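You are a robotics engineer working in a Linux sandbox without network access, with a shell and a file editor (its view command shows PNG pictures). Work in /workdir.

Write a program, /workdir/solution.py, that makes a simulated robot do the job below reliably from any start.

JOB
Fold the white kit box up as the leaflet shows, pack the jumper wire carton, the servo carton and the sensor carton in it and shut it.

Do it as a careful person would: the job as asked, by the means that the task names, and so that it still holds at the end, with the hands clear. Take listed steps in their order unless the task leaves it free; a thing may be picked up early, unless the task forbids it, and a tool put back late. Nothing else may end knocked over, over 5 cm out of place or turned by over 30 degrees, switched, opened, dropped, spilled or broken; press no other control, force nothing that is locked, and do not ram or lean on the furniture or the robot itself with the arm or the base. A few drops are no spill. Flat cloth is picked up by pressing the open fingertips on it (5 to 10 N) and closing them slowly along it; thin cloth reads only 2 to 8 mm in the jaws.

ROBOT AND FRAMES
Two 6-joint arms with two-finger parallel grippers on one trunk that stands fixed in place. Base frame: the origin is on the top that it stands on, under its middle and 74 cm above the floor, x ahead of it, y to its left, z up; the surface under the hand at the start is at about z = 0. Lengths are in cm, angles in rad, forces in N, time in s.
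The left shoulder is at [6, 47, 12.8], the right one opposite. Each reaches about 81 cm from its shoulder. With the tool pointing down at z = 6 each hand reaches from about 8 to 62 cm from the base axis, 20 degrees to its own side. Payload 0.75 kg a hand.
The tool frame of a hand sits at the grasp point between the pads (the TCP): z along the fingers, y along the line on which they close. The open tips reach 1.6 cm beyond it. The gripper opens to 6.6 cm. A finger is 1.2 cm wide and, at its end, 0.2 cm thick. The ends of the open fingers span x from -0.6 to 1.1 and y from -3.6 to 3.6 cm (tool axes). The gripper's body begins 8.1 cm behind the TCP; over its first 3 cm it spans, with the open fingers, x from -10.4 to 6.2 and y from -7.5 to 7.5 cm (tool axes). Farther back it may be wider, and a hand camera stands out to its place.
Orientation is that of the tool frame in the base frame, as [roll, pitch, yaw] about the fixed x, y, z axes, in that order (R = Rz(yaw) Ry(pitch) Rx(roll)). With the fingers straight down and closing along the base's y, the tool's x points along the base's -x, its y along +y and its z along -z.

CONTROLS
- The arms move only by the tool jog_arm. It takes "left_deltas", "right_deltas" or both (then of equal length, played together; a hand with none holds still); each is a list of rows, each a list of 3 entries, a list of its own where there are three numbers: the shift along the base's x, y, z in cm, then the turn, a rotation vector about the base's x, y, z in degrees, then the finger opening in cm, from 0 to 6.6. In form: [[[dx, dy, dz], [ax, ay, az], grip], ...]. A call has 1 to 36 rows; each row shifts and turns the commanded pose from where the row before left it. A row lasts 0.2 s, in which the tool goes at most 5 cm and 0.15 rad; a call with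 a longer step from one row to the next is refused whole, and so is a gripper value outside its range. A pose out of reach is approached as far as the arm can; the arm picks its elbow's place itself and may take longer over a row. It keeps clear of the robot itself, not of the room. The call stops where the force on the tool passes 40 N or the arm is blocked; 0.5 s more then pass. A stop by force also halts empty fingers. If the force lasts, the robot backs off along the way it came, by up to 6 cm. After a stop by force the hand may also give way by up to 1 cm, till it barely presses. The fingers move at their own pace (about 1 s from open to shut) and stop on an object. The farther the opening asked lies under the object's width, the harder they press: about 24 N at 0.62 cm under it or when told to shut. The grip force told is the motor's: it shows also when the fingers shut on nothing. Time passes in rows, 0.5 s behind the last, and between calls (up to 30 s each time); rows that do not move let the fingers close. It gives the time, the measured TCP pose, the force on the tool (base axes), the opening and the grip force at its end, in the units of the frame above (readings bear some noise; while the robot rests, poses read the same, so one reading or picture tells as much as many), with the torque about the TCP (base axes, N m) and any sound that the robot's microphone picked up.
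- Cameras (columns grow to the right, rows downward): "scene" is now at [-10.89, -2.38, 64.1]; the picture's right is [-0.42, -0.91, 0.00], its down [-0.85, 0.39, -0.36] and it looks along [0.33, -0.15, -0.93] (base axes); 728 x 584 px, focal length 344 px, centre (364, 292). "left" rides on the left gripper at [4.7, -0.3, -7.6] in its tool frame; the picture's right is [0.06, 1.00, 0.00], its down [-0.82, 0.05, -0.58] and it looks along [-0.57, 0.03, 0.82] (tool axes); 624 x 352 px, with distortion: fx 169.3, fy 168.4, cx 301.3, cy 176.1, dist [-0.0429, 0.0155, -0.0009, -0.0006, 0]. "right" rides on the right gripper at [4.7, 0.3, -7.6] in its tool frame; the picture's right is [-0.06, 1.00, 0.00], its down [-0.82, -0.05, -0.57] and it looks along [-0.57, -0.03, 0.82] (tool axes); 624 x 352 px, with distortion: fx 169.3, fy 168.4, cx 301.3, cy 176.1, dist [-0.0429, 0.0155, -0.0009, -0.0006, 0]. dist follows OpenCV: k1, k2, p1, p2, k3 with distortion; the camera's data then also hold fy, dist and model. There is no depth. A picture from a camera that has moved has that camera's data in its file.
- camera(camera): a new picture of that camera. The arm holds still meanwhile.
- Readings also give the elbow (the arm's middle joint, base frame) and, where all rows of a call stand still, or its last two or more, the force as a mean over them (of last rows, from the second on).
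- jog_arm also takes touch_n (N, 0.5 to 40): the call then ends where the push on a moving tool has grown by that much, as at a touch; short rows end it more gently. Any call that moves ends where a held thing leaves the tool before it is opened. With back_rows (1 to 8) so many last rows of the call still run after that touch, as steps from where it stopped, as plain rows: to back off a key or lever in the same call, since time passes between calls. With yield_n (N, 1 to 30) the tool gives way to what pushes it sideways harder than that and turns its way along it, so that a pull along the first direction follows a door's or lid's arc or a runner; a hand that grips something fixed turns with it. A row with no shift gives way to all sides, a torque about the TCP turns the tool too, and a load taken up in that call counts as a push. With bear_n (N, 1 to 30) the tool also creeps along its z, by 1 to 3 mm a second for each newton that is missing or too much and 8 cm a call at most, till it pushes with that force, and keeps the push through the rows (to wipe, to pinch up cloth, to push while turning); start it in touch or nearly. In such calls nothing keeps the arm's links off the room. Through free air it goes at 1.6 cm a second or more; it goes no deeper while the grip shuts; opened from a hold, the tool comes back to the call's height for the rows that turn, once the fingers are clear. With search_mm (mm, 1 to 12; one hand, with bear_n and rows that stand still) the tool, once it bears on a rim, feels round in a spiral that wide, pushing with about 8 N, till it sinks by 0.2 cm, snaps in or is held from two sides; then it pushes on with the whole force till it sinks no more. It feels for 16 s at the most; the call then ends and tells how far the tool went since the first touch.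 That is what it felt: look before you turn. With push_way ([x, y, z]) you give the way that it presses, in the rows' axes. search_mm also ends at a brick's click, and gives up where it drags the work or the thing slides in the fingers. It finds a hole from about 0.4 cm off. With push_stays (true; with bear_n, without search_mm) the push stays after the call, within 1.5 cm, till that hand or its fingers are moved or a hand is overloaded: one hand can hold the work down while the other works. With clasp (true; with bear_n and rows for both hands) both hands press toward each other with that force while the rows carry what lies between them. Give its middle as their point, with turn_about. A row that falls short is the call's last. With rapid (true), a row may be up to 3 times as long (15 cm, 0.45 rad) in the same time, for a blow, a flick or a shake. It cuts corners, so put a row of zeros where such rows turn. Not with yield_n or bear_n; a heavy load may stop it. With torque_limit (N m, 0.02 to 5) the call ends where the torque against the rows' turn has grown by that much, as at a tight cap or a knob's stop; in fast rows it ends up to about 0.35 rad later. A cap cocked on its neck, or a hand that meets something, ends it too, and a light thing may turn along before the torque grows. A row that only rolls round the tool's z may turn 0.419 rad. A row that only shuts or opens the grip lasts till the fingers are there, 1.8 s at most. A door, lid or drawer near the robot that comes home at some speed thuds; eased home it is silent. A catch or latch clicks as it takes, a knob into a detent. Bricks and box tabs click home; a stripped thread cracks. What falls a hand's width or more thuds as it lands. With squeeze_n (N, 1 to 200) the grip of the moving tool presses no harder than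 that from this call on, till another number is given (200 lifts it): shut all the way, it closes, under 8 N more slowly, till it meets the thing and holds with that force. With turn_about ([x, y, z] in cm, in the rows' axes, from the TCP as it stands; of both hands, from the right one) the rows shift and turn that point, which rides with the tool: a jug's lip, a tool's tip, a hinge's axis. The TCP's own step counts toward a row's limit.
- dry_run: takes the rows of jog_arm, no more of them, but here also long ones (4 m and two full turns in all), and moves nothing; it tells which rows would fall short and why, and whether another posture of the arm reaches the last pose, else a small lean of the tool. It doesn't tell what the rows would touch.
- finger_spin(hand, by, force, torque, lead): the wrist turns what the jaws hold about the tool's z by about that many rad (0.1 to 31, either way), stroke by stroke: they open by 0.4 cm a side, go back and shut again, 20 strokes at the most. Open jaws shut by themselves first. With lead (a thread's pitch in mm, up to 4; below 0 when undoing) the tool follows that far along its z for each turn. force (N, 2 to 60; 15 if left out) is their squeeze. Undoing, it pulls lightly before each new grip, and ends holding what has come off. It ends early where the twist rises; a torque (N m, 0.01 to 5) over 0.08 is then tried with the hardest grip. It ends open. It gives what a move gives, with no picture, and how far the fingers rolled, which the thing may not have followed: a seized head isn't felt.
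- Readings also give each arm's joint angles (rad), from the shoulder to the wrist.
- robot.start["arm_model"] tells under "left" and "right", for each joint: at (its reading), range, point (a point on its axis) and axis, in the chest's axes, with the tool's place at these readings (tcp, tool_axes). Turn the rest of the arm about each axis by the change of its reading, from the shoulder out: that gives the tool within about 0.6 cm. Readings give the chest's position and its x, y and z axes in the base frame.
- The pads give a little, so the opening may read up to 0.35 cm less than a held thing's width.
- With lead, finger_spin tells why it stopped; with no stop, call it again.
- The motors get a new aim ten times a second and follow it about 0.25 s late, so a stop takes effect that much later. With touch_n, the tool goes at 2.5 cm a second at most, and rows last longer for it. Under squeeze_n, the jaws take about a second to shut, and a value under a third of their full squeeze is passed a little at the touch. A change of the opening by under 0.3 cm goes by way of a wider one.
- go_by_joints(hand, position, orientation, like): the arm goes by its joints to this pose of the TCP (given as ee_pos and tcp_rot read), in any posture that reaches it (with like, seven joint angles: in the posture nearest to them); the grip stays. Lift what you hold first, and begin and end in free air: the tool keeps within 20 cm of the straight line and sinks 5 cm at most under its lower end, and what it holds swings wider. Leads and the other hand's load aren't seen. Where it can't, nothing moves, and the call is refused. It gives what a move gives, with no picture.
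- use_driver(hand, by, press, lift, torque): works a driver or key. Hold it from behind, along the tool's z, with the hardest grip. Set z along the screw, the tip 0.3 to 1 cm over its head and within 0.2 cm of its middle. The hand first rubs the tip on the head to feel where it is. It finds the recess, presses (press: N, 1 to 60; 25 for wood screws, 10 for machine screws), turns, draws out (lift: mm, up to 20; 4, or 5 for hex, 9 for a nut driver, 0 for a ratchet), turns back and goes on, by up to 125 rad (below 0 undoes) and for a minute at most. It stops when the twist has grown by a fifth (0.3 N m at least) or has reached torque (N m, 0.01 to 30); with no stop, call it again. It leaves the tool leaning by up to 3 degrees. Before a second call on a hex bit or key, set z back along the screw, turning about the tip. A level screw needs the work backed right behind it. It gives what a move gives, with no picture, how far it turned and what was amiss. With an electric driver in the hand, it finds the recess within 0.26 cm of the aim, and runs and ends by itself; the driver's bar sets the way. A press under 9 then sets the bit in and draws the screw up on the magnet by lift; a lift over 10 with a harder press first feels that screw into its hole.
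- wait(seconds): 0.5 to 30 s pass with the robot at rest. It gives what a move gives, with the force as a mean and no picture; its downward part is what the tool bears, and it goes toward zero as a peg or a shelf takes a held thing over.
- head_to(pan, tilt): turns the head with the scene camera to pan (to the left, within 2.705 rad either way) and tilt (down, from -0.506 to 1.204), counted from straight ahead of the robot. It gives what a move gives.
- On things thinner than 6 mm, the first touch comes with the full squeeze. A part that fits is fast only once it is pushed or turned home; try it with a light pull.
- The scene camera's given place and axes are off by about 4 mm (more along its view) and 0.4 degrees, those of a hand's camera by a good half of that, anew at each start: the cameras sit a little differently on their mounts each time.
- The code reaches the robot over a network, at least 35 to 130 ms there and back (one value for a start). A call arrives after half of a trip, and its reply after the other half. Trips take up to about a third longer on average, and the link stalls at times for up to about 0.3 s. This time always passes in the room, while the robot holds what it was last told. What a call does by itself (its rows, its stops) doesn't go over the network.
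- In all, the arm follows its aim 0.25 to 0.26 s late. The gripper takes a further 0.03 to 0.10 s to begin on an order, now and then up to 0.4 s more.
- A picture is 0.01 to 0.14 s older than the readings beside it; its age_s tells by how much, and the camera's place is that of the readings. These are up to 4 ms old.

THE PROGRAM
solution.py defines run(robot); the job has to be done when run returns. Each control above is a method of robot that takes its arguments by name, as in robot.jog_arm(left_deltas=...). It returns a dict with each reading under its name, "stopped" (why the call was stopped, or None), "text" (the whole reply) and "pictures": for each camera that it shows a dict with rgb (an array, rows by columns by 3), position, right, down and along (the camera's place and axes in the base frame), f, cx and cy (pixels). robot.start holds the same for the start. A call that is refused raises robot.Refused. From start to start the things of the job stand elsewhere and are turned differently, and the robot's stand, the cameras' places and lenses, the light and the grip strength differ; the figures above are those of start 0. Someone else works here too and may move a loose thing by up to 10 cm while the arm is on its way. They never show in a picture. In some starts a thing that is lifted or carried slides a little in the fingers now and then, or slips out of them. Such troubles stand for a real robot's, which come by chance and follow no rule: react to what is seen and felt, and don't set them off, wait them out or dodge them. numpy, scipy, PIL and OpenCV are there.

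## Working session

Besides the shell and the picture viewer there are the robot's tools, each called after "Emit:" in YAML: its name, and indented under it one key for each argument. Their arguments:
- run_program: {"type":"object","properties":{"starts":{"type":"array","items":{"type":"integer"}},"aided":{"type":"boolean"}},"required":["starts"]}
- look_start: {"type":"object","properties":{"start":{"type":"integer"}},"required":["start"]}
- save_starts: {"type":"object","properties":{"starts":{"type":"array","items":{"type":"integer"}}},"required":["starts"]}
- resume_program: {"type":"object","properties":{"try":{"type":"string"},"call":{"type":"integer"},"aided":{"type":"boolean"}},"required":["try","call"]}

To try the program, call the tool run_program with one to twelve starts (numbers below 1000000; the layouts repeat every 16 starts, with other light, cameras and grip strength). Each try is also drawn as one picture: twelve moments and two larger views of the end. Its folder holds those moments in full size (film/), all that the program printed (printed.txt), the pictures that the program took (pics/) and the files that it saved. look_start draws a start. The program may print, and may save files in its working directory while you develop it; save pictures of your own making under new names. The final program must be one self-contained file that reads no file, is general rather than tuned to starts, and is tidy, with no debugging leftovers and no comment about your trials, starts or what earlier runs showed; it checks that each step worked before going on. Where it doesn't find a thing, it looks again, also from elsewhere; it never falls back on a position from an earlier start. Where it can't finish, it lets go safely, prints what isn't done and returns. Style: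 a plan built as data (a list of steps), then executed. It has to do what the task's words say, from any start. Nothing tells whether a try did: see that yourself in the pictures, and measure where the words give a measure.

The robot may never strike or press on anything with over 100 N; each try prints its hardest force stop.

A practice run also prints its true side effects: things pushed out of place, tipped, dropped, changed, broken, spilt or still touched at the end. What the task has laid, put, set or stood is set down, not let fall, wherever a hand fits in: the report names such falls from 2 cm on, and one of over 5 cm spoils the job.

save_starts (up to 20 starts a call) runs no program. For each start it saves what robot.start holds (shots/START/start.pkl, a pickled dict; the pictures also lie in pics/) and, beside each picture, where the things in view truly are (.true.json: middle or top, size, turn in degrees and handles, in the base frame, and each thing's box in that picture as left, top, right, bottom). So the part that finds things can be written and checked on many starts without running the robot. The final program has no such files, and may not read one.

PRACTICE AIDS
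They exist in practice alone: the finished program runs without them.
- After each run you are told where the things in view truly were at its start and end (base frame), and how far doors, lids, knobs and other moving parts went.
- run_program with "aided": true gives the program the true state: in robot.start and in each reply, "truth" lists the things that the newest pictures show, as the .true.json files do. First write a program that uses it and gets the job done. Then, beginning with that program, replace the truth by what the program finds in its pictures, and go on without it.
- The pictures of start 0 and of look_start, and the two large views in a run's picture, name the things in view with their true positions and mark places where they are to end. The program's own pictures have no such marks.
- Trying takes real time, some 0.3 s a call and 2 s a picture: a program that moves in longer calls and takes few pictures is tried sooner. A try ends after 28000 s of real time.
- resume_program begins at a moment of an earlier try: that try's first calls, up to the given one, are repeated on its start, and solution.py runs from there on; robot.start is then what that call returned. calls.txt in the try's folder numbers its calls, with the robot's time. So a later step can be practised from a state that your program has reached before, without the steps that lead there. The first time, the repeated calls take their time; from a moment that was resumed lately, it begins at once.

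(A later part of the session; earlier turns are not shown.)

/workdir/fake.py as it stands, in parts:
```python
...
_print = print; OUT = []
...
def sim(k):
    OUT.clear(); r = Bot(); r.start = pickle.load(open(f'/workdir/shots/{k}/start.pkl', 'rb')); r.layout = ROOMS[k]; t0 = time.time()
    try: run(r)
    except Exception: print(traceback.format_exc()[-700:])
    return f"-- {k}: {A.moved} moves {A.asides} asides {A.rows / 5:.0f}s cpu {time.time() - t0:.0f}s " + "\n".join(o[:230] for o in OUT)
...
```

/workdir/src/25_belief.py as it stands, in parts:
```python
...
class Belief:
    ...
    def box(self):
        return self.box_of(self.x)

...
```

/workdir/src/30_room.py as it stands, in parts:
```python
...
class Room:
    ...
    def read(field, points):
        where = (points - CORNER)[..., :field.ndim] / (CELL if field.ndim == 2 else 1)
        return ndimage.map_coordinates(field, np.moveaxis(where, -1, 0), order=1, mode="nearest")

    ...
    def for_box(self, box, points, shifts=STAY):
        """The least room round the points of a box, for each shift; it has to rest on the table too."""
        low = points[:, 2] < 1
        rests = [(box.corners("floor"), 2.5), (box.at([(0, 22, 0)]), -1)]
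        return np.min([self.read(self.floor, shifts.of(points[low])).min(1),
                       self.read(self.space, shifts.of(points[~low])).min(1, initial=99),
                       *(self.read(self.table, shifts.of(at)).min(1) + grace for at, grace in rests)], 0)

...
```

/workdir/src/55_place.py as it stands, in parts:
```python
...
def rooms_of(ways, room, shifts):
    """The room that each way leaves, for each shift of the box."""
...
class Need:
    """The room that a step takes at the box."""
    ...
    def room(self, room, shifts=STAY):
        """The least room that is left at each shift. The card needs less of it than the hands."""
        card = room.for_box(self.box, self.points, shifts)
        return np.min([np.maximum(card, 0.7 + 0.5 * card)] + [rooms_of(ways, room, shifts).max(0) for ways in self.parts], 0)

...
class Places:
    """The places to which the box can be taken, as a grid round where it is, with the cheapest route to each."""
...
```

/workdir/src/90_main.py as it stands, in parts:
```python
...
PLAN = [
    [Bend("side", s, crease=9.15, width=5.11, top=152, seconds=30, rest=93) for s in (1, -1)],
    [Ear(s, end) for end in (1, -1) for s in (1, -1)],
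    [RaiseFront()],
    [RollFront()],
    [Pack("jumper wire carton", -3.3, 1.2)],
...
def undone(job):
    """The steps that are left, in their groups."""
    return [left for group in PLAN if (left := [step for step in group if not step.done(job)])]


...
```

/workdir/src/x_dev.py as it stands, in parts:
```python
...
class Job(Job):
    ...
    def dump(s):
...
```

```bash
cd /workdir && sed -n '/^class Shifts/,$p' src/30_room.py; cat > t16.py <<'E'
import sys
sys.argv=['x']; __name__='lib'
exec(open('fake.py').read())
_print(sim(9))
job=A; pickle.dump((job.belief.x,{n:tuple(l) for n,l in job.cartons.items()}),open('f9.pkl','wb'))
_print(job.box.place, job.box.folds)
P=Places(job.site,job.room,job.cartons,lambda w:0); need=Need(PLAN[2][0],job)
pl=P.shifts.moves+job.box.place
ok=np.isfinite(P.cost); _print('reach',ok.sum(),len(ok),pl[ok].min(0),pl[ok].max(0))
r=need.room(job.room,P.shifts); free=job.room.for_box(job.box,P.points,P.shifts)
_print('free here',free[P.here]); 
for k in np.argsort(-r)[:8]: _print(pl[k],r[k].round(2),free[k].round(2),P.cost[k])
_print((r>0.8).sum(),pl[r>0.8].min(0),pl[r>0.8].max(0))
cr=rooms_of(P.carriers,job.room,P.shifts); _print([(w.name,cr[i,P.here].round(1)) for i,w in enumerate(P.carriers)])
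for k in np.flatnonzero(ok)[::max(1,ok.sum()//25)]: _print(pl[k],free[k].round(1),cr[:,k].round(1))
E
OMP_NUM_THREADS=1 python3 t16.py | cut -c1-400
```

```text
class Shifts:
    """Many ways to move something over the table: turns about a centre, each with a shift."""

    def __init__(self, centre, moves):
        self.moves = np.reshape(moves, (-1, 3))
        self.R = Rotation.from_rotvec(self.moves[:, 2:] * DEG * Z).as_matrix()
        self.t = centre + self.moves * (1, 1, 0) - self.R @ centre

    def of(self, points, which=slice(None)):
        return points @ self.R[which].transpose(0, 2, 1) + self.t[which, None]

    def undone(self, points):
        return (points - self.t[:, None]) @ self.R


STAY = Shifts(np.zeros(3), np.zeros(3))


class Room:
    """How far each place lies from what must not be touched, and from the table's edge."""

    def __init__(self, table, heights):
        self.table, self.floor = depth(table), -depth(heights > 0)
        space = GROUND[::2, ::2, None] + np.outer(np.arange(48), Z)
        self.space = ndimage.distance_transform_edt(space[..., 2] >= heights[::2, ::2, None]) - 0.5
        for middle, radius in TRUNK:
            self.space = np.minimum(self.space, np.linalg.norm(space - middle, axis=3) - radius)
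        for hand in HANDS:
            across = np.linalg.norm((space - shoulder(hand))[..., :2], axis=3)
            for radius, height in SHOULDER:
                self.space = np.minimum(self.space, np.maximum(across - radius, space[..., 2] - height))

    @staticmethod
    def read(field, points):
        where = (points - CORNER)[..., :field.ndim] / (CELL if field.ndim == 2 else 1)
        return ndimage.map_coordinates(field, np.moveaxis(where, -1, 0), order=1, mode="nearest")

    def for_hand(self, hand, poses, shifts=STAY):
        """The least room round the hand on its way through the poses, for each shift. A joint near its end, or one
        that has to go the long way round, counts as want of room."""
        least = np.full(len(shifts.t), 99.0)
        arms = [posture(hand, shifts.R @ pose.p + shifts.t, shifts.R @ pose.R) for pose in poses]
        for (q, _, _), (before, _, _) in zip(arms, arms[:1] + arms):
            least = np.min([least, 1 + 20 * spare(q), 4 * q[:, 2] - 1.7, 20 * (math.pi - np.abs(q - before).max(1))], 0)
        for pose, (_, elbow, wrist) in zip(poses, arms):
            alive, points = least > 0, gripper(pose).points
            rooms = [least[alive], self.read(self.space, shifts.of(points, alive)).min(1, initial=99),
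                     self.read(self.space, np.linspace(wrist[alive], elbow[alive], 8)).min(0) - ARM]
            if points[:, 2].min() < 0.5:
                rooms.append(self.read(self.table, shifts.of(points[points[:, 2] < 0.5], alive)).min(1))
            least[alive] = np.min(rooms, 0)
        return least

    def for_box(self, box, points, shifts=STAY):
        """The least room round the points of a box, for each shift; it has to rest on the table too."""
        low = points[:, 2] < 1
        rests = [(box.corners("floor"), 2.5), (box.at([(0, 22, 0)]), -1)]
        return np.min([self.read(self.floor, shifts.of(points[low])).min(1),
                       self.read(self.space, shifts.of(points[~low])).min(1, initial=99),
                       *(self.read(self.table, shifts.of(at)).min(1) + grace for at, grace in rests)], 0)

    def evidence(self, view):
        """For each pixel that has the bare table behind it, 1 if it shows card and -1 if it shows the table."""
        ground = view.ground(np.stack(np.meshgrid(*map(np.arange, view.size)), -1))
        bare = (self.read(self.table, ground) > 0.7) & (self.read(self.floor, ground) > 1)
        return view.card_or_wood(view.smooth) * (bare & (np.linalg.norm(ground - view.p, axis=2) < 3 * view.p[2] + 5))


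def carton_solid(name, lying):
    size = CARTONS[name].size
    return solid(lying.p, turn(Z, lying.yaw), [[-size / 2 * (1, 1, 0), size / 2 * (1, 1, 2)]])
-- 9: 7 moves 2 asides 433s cpu 45s Trouble with the front wall: there is no room for the front wall.
Trouble with the front wall: there is no room for the front wall.
Not done: the front wall, the inner wall, the jumper wire carton, the servo carton, the sensor carton, the far wing, the near wing, the flap, the lid.
[ 2.7 -1.2 30.8] {'front': np.float64(0.0), 'top': np.float64(0.0), 'inner': np.float64(0.0), 'back': np.float64(0.0), 'lid': np.float64(0.0), 'flap': np.float64(0.0), 'right side': np.float64(90.0), 'right front ear': np.float64(90.0), 'right back ear': np.float64(90.0), 'right wing': np.float64(0.0), 'left side': np.float64(90.0), 'left front ear': np.float64(90.0), 'left back ear': np.float64(9
reach 87 6916 [  0.7  -3.2 -32.2] [ 4.7  4.8 44.8]
free here 1.029806409638153
[ 18.7 -13.2  23.8] 2.3 3.75 inf
[ 18.7 -13.2  30.8] 2.3 5.43 inf
[ 18.7 -11.2  30.8] 2.3 4.45 inf
[ 16.7 -13.2  30.8] 2.3 6.36 inf
[ 16.7 -13.2  23.8] 2.3 5.22 inf
[ 16.7 -13.2  16.8] 2.3 3.19 inf
[ 18.7 -11.2  23.8] 2.3 3.37 inf
[ 16.7 -17.2  23.8] 2.3 5.66 inf
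209 [  0.7 -25.2 -32.2] [22.7 18.8 44.8]
[((('left', (0, 18, 16)),), np.float64(2.5)), (('left', np.float64(9.15), np.float64(0.0), np.float64(3.0), 90), np.float64(1.0)), (('left', np.float64(9.15), np.float64(0.0), np.float64(3.0), -90), np.float64(1.1)), (('right', np.float64(9.15), np.float64(0.0), np.float64(3.0), 90), np.float64(1.0)), (('right', np.float64(9.15), np.float64(0.0), np.float64(3.0), -90), np.float64(1.1)), (('left', 
[  0.7  -3.2 -32.2] 0.5 [ 2.5  1.6  1.7  1.6  1.7 -4.9 -4.7 -4.9 -5.2 -2.7 -2.5  1.8  2.5]
[  0.7  -3.2 -11.2] 0.6 [ 2.5  0.7  0.7  0.4  0.7 -4.6 -4.3 -3.9 -4.3 -3.4 -3.1  2.2  2. ]
[ 0.7 -3.2  9.8] 0.9 [ 2.5 -0.3 -0.3 -0.3 -0.3 -5.4 -5.6 -2.1 -2.4 -3.9 -3.7  1.9  2. ]
[ 0.7 -3.2 30.8] 0.1 [ 2.5 -1.4 -1.5 -1.4 -1.5 -6.2 -6.1 -1.2 -1.6 -4.4 -4.3  2.2  2.5]
[  0.7  -1.2 -18.2] 2.6 [ 2.5  0.6  0.5  0.6  0.5 -4.2 -1.5 -4.5 -5.  -2.9 -4.   0.2  2.5]
[ 0.7 -1.2  2.8] 2.5 [ 2.5  0.4 -1.2  0.4  0.3 -4.7 -4.2 -3.7 -4.  -3.3 -4.2  0.4  0.1]
[ 0.7 -1.2 23.8] 2.5 [ 2.5 -0.3 -0.  -0.3 -0.  -5.7 -5.9 -2.1 -2.4 -3.5 -4.4  0.5  2.5]
[  0.7   0.8 -25.2] 2.6 [ 2.5 -0.1 -0.1 -0.1 -0.1 -2.4 -2.2 -6.1 -5.9 -1.5 -3.7 -1.7  2.5]
[ 0.7  0.8 -4.2] 2.6 [ 2.5  0.2  0.3 -1.7  0.3 -4.  -3.8 -4.1 -4.6 -1.6 -3.7 -1.5  1.7]
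[ 0.7  0.8 16.8] 2.8 [ 2.5  0.3  0.4  0.3  0.4 -5.1 -4.6 -1.7 -4.1 -1.7 -3.6 -1.2  2.5]
[  0.7   2.8 -32.2] 0.9 [ 2.5 -1.5 -1.4 -1.5 -1.4 -1.8 -1.5 -6.  -6.1 -2.3 -3.  -3.3  2.5]
[  0.7   2.8 -11.2] 1.0 [ 2.5 -0.3 -0.3 -0.3 -0.3 -2.5 -2.3 -5.7 -5.5 -1.5 -2.9 -3.2  2.5]
[0.7 2.8 9.8] 0.8 [ 2.5  0.6 -0.1  0.6  0.6 -4.3 -3.9 -4.3 -4.5 -0.4 -3.1 -2.8  2.5]
[ 0.7  2.8 30.8] -0.4 [ 2.5  1.5  1.4  1.5  1.4 -5.4 -4.8 -4.5 -4.7 -0.1 -3.  -1.9  2.5]
[  2.7  -3.2 -11.2] 0.6 [ 2.5  2.5  2.5 -0.6  2.5 -5.1 -0.7 -5.1 -5.6 -1.8 -1.8  2.5  1.8]
[ 2.7 -3.2  9.8] -0.2 [ 2.5  1.5 -0.7  1.5  1.5 -5.9 -6.3 -2.  -2.6 -2.6 -2.7  2.4  2.1]
[ 2.7 -3.2 30.8] -0.1 [ 2.5  0.5  0.3  0.5  0.3 -4.7 -4.8 -1.2 -1.7 -3.3 -3.6  2.5  2.5]
[  2.7  -1.2 -18.2] 1.0 [ 2.5  2.2  2.2  2.1  2.2 -5.5 -0.7 -5.5 -5.  -1.3 -2.3  0.4  2.5]
[ 2.7 -1.2  2.8] 1.3 [ 2.5  2.1 -0.4  1.7  2.  -5.1 -5.3 -4.9 -5.3 -2.1 -2.5  1.1  0.9]
[ 2.7 -1.2 23.8] 1.2 [ 2.5  1.3  1.4  1.3  1.4 -5.5 -5.9 -2.1 -2.5 -2.9 -2.8  1.6  2.5]
[  2.7   0.8 -25.2] 1.2 [ 2.5  1.5  1.4  1.5  1.4 -2.7 -2.2 -5.9 -5.6 -0.2 -3.1 -1.8  2.5]
[ 2.7  0.8 -4.2] 1.3 [ 2.5  2.   2.1 -0.8  2.1 -5.5 -5.  -5.5 -5.  -0.6 -2.9 -0.8  0.7]
[ 2.7  0.8 16.8] 1.1 [ 2.5  2.1  1.6  2.1  2.1 -5.1 -5.3 -1.2 -5.3 -1.2 -2.5  0.   2.5]
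[ 2.7  0.8 37.8] -0.1 [ 2.5  2.   1.9  2.   1.9 -4.8 -5.1 -2.4 -2.5 -1.9 -2.5  0.8  2.5]
[  2.7   2.8 -11.2] -0.1 [ 2.5  1.4  1.5 -0.3  1.5 -2.7 -0.1 -6.3 -6.   0.3 -2.5 -2.5  2.5]
[2.7 2.8 9.8] 0.7 [ 2.5  2.5 -1.   2.5  2.4 -5.7 -5.2 -0.2 -5.2  0.7 -2.2 -1.3  2.5]
[ 2.7  2.8 30.8] 0.2 [ 2.5  2.5  2.5  2.3  2.2 -4.9 -5.4 -4.9 -5.4  0.2 -1.9 -0.1  2.5]
[ 4.7 -1.2 16.8] -0.2 [ 2.5  2.5  0.8  2.5  2.5 -4.6 -4.6 -0.5 -3.4 -1.8 -1.9  2.5  2.5]
[  4.7   0.8 -18.2] -0.3 [ 2.5  2.5  2.5  1.3  2.5 -3.5 -0.  -4.5 -4.5  1.3 -1.9 -0.3  2.5]
```

```bash
cd /workdir; cat > t16.py <<'E'
import sys
sys.argv=['x']; __name__='lib'
exec(open('fake.py').read())
_att=attempt
def attempt(job,steps):
    if len(steps)==1 and 'ear' in str(steps[0]): raise RuntimeError('x')
    _att(job,steps)
sim(9)
job=A
_print(job.box.place)
P=Places(job.site,job.room,job.cartons,lambda w:0); need=Need(undone(job)[0][0],job)
pl=P.shifts.moves+job.box.place
ok=np.isfinite(P.cost); _print('reach',ok.sum(),len(ok),pl[ok].min(0),pl[ok].max(0))
r=need.room(job.room,P.shifts); free=job.room.for_box(job.box,P.points,P.shifts); trap=P.astray>=300
for k in np.argsort(-r*ok*~trap)[:4]: _print(pl[k],r[k].round(2),free[k].round(2),P.cost[k])
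xs,ys=np.unique(pl[:,0]),np.unique(pl[:,1])
for name,val in (('free',free),('room',np.where(trap,-9,r)),('reach',ok*1.0)):
    _print(name,'y=',ys[::2].round())
    for x in xs[:12][::-1]: _print('%3.0f'%x,' '.join('%4.1f'%max(-3,val[(pl[:,0]==x)&(pl[:,1]==y)].max()) for y in ys[::2]))
E
OMP_NUM_THREADS=1 python3 t16.py | cut -c1-200
```

```text
[ 8.1 18.3 21.8]
reach 2062 6916 [  0.1 -27.7 -41.2] [28.1 26.3 42.8]
[ 20.1 -11.7  42.8] 2.5 4.99 256.6946774657388
[ 18.1 -15.7  28.8] 2.5 3.37 239.28747810600055
[ 18.1 -11.7  42.8] 2.5 6.5 235.31787771972753
[ 20.1 -13.7  35.8] 2.5 3.42 253.96762110736844
free y= [-28. -24. -20. -16. -12.  -8.  -4.   0.   4.   8.  12.  16.  20.  24.]
 22  5.5  5.0  4.4  3.6  3.3  1.1 -1.1 -2.8 -3.0 -3.0 -3.0 -3.0 -3.0 -3.0
 20  7.2  7.0  6.4  5.6  5.0  2.3  0.0 -1.5 -2.7 -3.0 -3.0 -3.0 -3.0 -3.0
 18  9.0  9.0  8.4  7.6  6.5  3.7  1.2 -0.3 -1.3 -1.5 -2.1 -2.8 -3.0 -3.0
 16 11.0 11.0 10.4  9.6  7.9  5.2  2.8  1.3  0.4  0.2 -0.8 -2.0 -2.3 -2.1
 14 13.0 12.5 10.4  9.5  9.4  6.7  4.5  3.2  2.4  2.2  1.2 -0.8 -0.5 -0.3
 12 13.2 12.6 10.4  9.4  9.3  8.3  6.4  5.2  4.4  3.6  2.8  1.2  1.5  1.7
 10 11.2 12.0 10.7  9.3  9.2  9.3  8.2  7.1  6.4  5.0  4.3  3.2  3.3  3.7
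  8  9.5 11.3 10.7  9.6  9.2  9.2  9.9  9.0  8.4  6.7  6.0  5.2  5.3  5.7
  6  8.3 10.0 10.3 10.0  8.8  8.7  9.3  9.7 10.1  8.7  7.8  7.2  7.3  7.3
  4  7.1  8.8  9.6  9.6  8.1  7.7  7.8  7.9  8.1  8.1  8.6  8.7  8.3  6.4
  2  5.6  6.8  7.6  8.0  7.5  6.7  6.4  5.9  6.1  6.1  6.6  6.8  6.3  5.4
  0  3.6  4.8  5.6  6.3  5.6  4.9  4.7  3.9  4.1  4.1  4.6  4.8  4.5  3.4
room y= [-28. -24. -20. -16. -12.  -8.  -4.   0.   4.   8.  12.  16.  20.  24.]
 22 -3.0 -0.8  1.7  1.5  1.7 -0.2  0.0 -0.7 -1.3 -1.7 -1.9 -2.1 -2.6 -3.0
 20 -3.0 -0.3  1.4  2.2  2.5  0.8 -0.5 -0.3 -0.7 -0.9 -1.0 -1.5 -2.2 -3.0
 18 -3.0 -0.6  1.1  2.5  2.5  0.2 -0.5 -0.6 -0.3 -0.6 -0.6 -0.7 -1.4 -2.4
 16 -3.0 -0.6  0.9  2.5  2.4 -0.0 -0.9 -0.9 -0.8 -0.6 -0.1 -0.3 -0.5 -1.5
 14 -3.0 -0.6  1.3  2.5  2.5  0.3 -0.9 -1.5 -1.3 -1.0 -0.6 -0.0  0.5 -0.7
 12 -3.0  0.1  1.5  2.5  2.5  0.9 -1.1 -2.5 -1.3 -1.1 -0.7 -0.3  1.1 -0.6
 10 -3.0  0.5  1.9  2.5  2.5  1.9 -3.0 -3.0 -3.0 -1.5 -0.9 -0.4  0.5 -0.3
  8 -3.0  0.7  2.4  2.5  2.4 -3.0 -3.0 -3.0 -3.0 -3.0 -1.2 -0.9 -0.0  0.2
  6 -3.0  0.9  2.5  2.5  2.4 -3.0 -3.0 -3.0 -3.0 -3.0 -1.2 -1.1 -0.4 -0.1
  4 -3.0  1.4  2.5  2.4  2.4 -3.0 -3.0 -3.0 -3.0 -3.0 -3.0 -1.2 -3.0 -2.3
  2 -3.0  0.6  1.5  2.3 -3.0 -3.0 -3.0 -3.0 -3.0 -3.0 -3.0 -1.2 -1.0 -1.8
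  0 -3.0 -0.2  0.5  0.4 -3.0 -3.0 -3.0 -3.0 -3.0 -3.0 -3.0 -3.0 -1.6 -2.2
reach y= [-28. -24. -20. -16. -12.  -8.  -4.   0.   4.   8.  12.  16.  20.  24.]
 22  1.0  1.0  1.0  1.0  1.0  1.0  0.0  0.0  0.0  0.0  0.0  0.0  0.0  0.0
 20  1.0  1.0  1.0  1.0  1.0  1.0  1.0  0.0  0.0  0.0  0.0  0.0  0.0  0.0
 18  1.0  1.0  1.0  1.0  1.0  1.0  1.0  1.0  0.0  0.0  0.0  0.0  0.0  0.0
 16  1.0  1.0  1.0  1.0  1.0  1.0  1.0  1.0  1.0  1.0  0.0  0.0  0.0  0.0
 14  1.0  1.0  1.0  1.0  1.0  1.0  1.0  1.0  1.0  1.0  1.0  0.0  0.0  1.0
 12  1.0  1.0  1.0  1.0  1.0  1.0  1.0  1.0  1.0  1.0  1.0  1.0  1.0  1.0
 10  1.0  1.0  1.0  1.0  1.0  1.0  1.0  1.0  1.0  1.0  1.0  1.0  1.0  1.0
  8  1.0  1.0  1.0  1.0  1.0  1.0  1.0  1.0  1.0  1.0  1.0  1.0  1.0  1.0
  6  1.0  1.0  1.0  1.0  1.0  1.0  1.0  1.0  1.0  1.0  1.0  1.0  1.0  1.0
  4  1.0  1.0  1.0  1.0  1.0  1.0  1.0  1.0  1.0  1.0  1.0  1.0  1.0  1.0
  2  1.0  1.0  1.0  1.0  1.0  1.0  1.0  1.0  1.0  1.0  1.0  1.0  1.0  1.0
  0  1.0  1.0  1.0  1.0  1.0  1.0  1.0  1.0  1.0  1.0  1.0  1.0  1.0  1.0
```

```bash
cd /workdir && sed -i "s/'ear' in str/'front ear' in str/; s/xs\[:12\]/xs[1:10]/; s/ys\[::2\]/ys[6::1]/g; s/('free',free),//" t16.py && OMP_NUM_THREADS=1 python3 t16.py | cut -c1-200
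```

```text
[ 3.7 14.2 -1.2]
reach 417 6916 [  1.7  -3.8 -36.2] [15.7 26.2 40.8]
[ 25.7   8.2 -15.2] -4.21 -9.82 inf
[ 25.7  10.2 -15.2] -4.26 -9.91 inf
[ 25.7  10.2 -22.2] -4.29 -9.98 inf
[ 25.7  10.2 -29.2] -4.27 -9.95 inf
room y= [-16. -14. -12. -10.  -8.  -6.  -4.  -2.   0.   2.   4.   6.   8.  10.  12.  14.  16.  18.  20.  22.  24.  26.]
 20  0.8  1.4  2.3  2.3  2.4  1.3  0.9  0.4  0.1 -0.3 -0.5 -0.7 -0.7 -0.7 -0.8 -1.0 -1.1 -1.7 -2.8 -1.9 -2.4 -1.9
 18  0.6  0.6  0.9  2.2  2.4  2.3  1.3  0.8  0.7  0.5  0.3  0.0 -0.1 -0.2 -0.8 -0.3 -0.5 -0.9 -2.8 -2.2 -1.4 -1.2
 16  0.6  2.0  2.1  1.2  2.3  1.3  1.1  1.1  1.2  0.9  0.2  0.1  0.1  0.0 -0.7 -1.4 -0.5 -0.4 -2.8 -2.6 -2.0 -0.8
 14  1.5  2.4  1.3  0.6  1.5  0.7  0.1  0.0  0.0 -0.2  0.0  0.1 -0.2 -1.0 -1.3 -1.6 -1.3 -1.4 -1.9 -2.8 -1.5 -1.2
 12  1.5  1.4  1.7  0.6  0.8  0.1 -1.3 -3.0 -3.0 -3.0 -0.8 -0.8 -0.4 -0.3 -0.5 -1.0 -1.1 -1.1 -2.8 -2.8 -2.8 -1.8
 10  2.1  1.6  1.2  0.5  0.2 -3.0 -3.0 -3.0 -3.0 -3.0 -3.0 -3.0 -0.3 -0.2 -0.1 -0.3 -0.3 -0.6 -1.9 -2.0 -2.0 -2.0
  8  2.2  2.0  1.1  0.2 -3.0 -3.0 -3.0 -3.0 -3.0 -3.0 -3.0 -3.0 -3.0 -1.1 -1.1 -1.0 -1.0 -1.0 -1.0 -1.0 -1.0 -1.0
  6  2.3  2.0  0.9 -3.0 -3.0 -3.0 -3.0 -3.0 -3.0 -3.0 -3.0 -3.0 -3.0 -3.0 -0.3 -1.6 -1.7 -1.7 -1.6 -0.5 -0.2 -0.2
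  4  2.3  1.5  0.6 -3.0 -3.0 -3.0 -3.0 -3.0 -3.0 -3.0 -3.0 -3.0 -3.0 -3.0 -3.0 -3.0 -1.1 -1.5 -0.7 -0.5 -0.4 -0.2
reach y= [-16. -14. -12. -10.  -8.  -6.  -4.  -2.   0.   2.   4.   6.   8.  10.  12.  14.  16.  18.  20.  22.  24.  26.]
 20  0.0  0.0  0.0  0.0  0.0  0.0  0.0  0.0  0.0  0.0  0.0  0.0  0.0  0.0  0.0  0.0  0.0  0.0  0.0  0.0  0.0  0.0
 18  0.0  0.0  0.0  0.0  0.0  0.0  0.0  0.0  0.0  0.0  0.0  0.0  0.0  0.0  0.0  0.0  0.0  0.0  0.0  0.0  0.0  0.0
 16  0.0  0.0  0.0  0.0  0.0  0.0  0.0  0.0  0.0  0.0  0.0  0.0  0.0  0.0  0.0  0.0  0.0  1.0  1.0  1.0  1.0  1.0
 14  0.0  0.0  0.0  0.0  0.0  0.0  0.0  0.0  0.0  0.0  0.0  0.0  0.0  0.0  0.0  0.0  0.0  1.0  1.0  1.0  1.0  1.0
 12  0.0  0.0  0.0  0.0  0.0  0.0  0.0  0.0  0.0  0.0  0.0  0.0  0.0  0.0  0.0  0.0  1.0  1.0  1.0  1.0  1.0  1.0
 10  0.0  0.0  0.0  0.0  0.0  0.0  0.0  0.0  0.0  0.0  0.0  0.0  0.0  0.0  0.0  1.0  1.0  1.0  1.0  1.0  1.0  1.0
  8  0.0  0.0  0.0  0.0  0.0  0.0  0.0  0.0  0.0  0.0  0.0  0.0  0.0  1.0  1.0  1.0  1.0  1.0  1.0  1.0  1.0  1.0
  6  0.0  0.0  0.0  0.0  0.0  0.0  0.0  0.0  0.0  0.0  1.0  1.0  1.0  1.0  1.0  1.0  1.0  1.0  1.0  1.0  1.0  1.0
  4  0.0  0.0  0.0  0.0  0.0  0.0  1.0  1.0  1.0  1.0  1.0  1.0  1.0  1.0  1.0  1.0  1.0  1.0  1.0  1.0  1.0  1.0
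```

```bash
cd /workdir && ls && wc -l src/*
```

```text
__pycache__
an1.py
an2.py
bak
ch1.py
ch2.py
dev.py
ed1.py
ed2.py
ed3.py
ed4.py
ed5.py
exp
f9.pkl
f9.py
fake.py
fake1.txt
last
mk
o15
o8
o9
old
old7
pics
rooms.pkl
runs
scoops.pkl
shots
solution.py
src
st.py
st2.py
st3.py
start0
state.pkl
states
sub.py
t.py
t1.py
t10.py
t11.py
t12.py
t13.py
t14.py
t15.py
t16.py
t2.py
t3.py
t4.py
t5.py
t6.py
t7.py
t_cart.py
   123 src/10_geom.py
   105 src/15_box.py
   141 src/20_view.py
    42 src/22_cartons.py
   156 src/25_belief.py
    99 src/28_survey.py
   183 src/30_room.py
   202 src/40_rig.py
    53 src/45_site.py
   184 src/50_hands.py
   154 src/55_place.py
   253 src/58_job.py
   315 src/60_steps.py
   163 src/70_pack.py
    52 src/90_main.py
    94 src/x_dev.py
  2319 total
```

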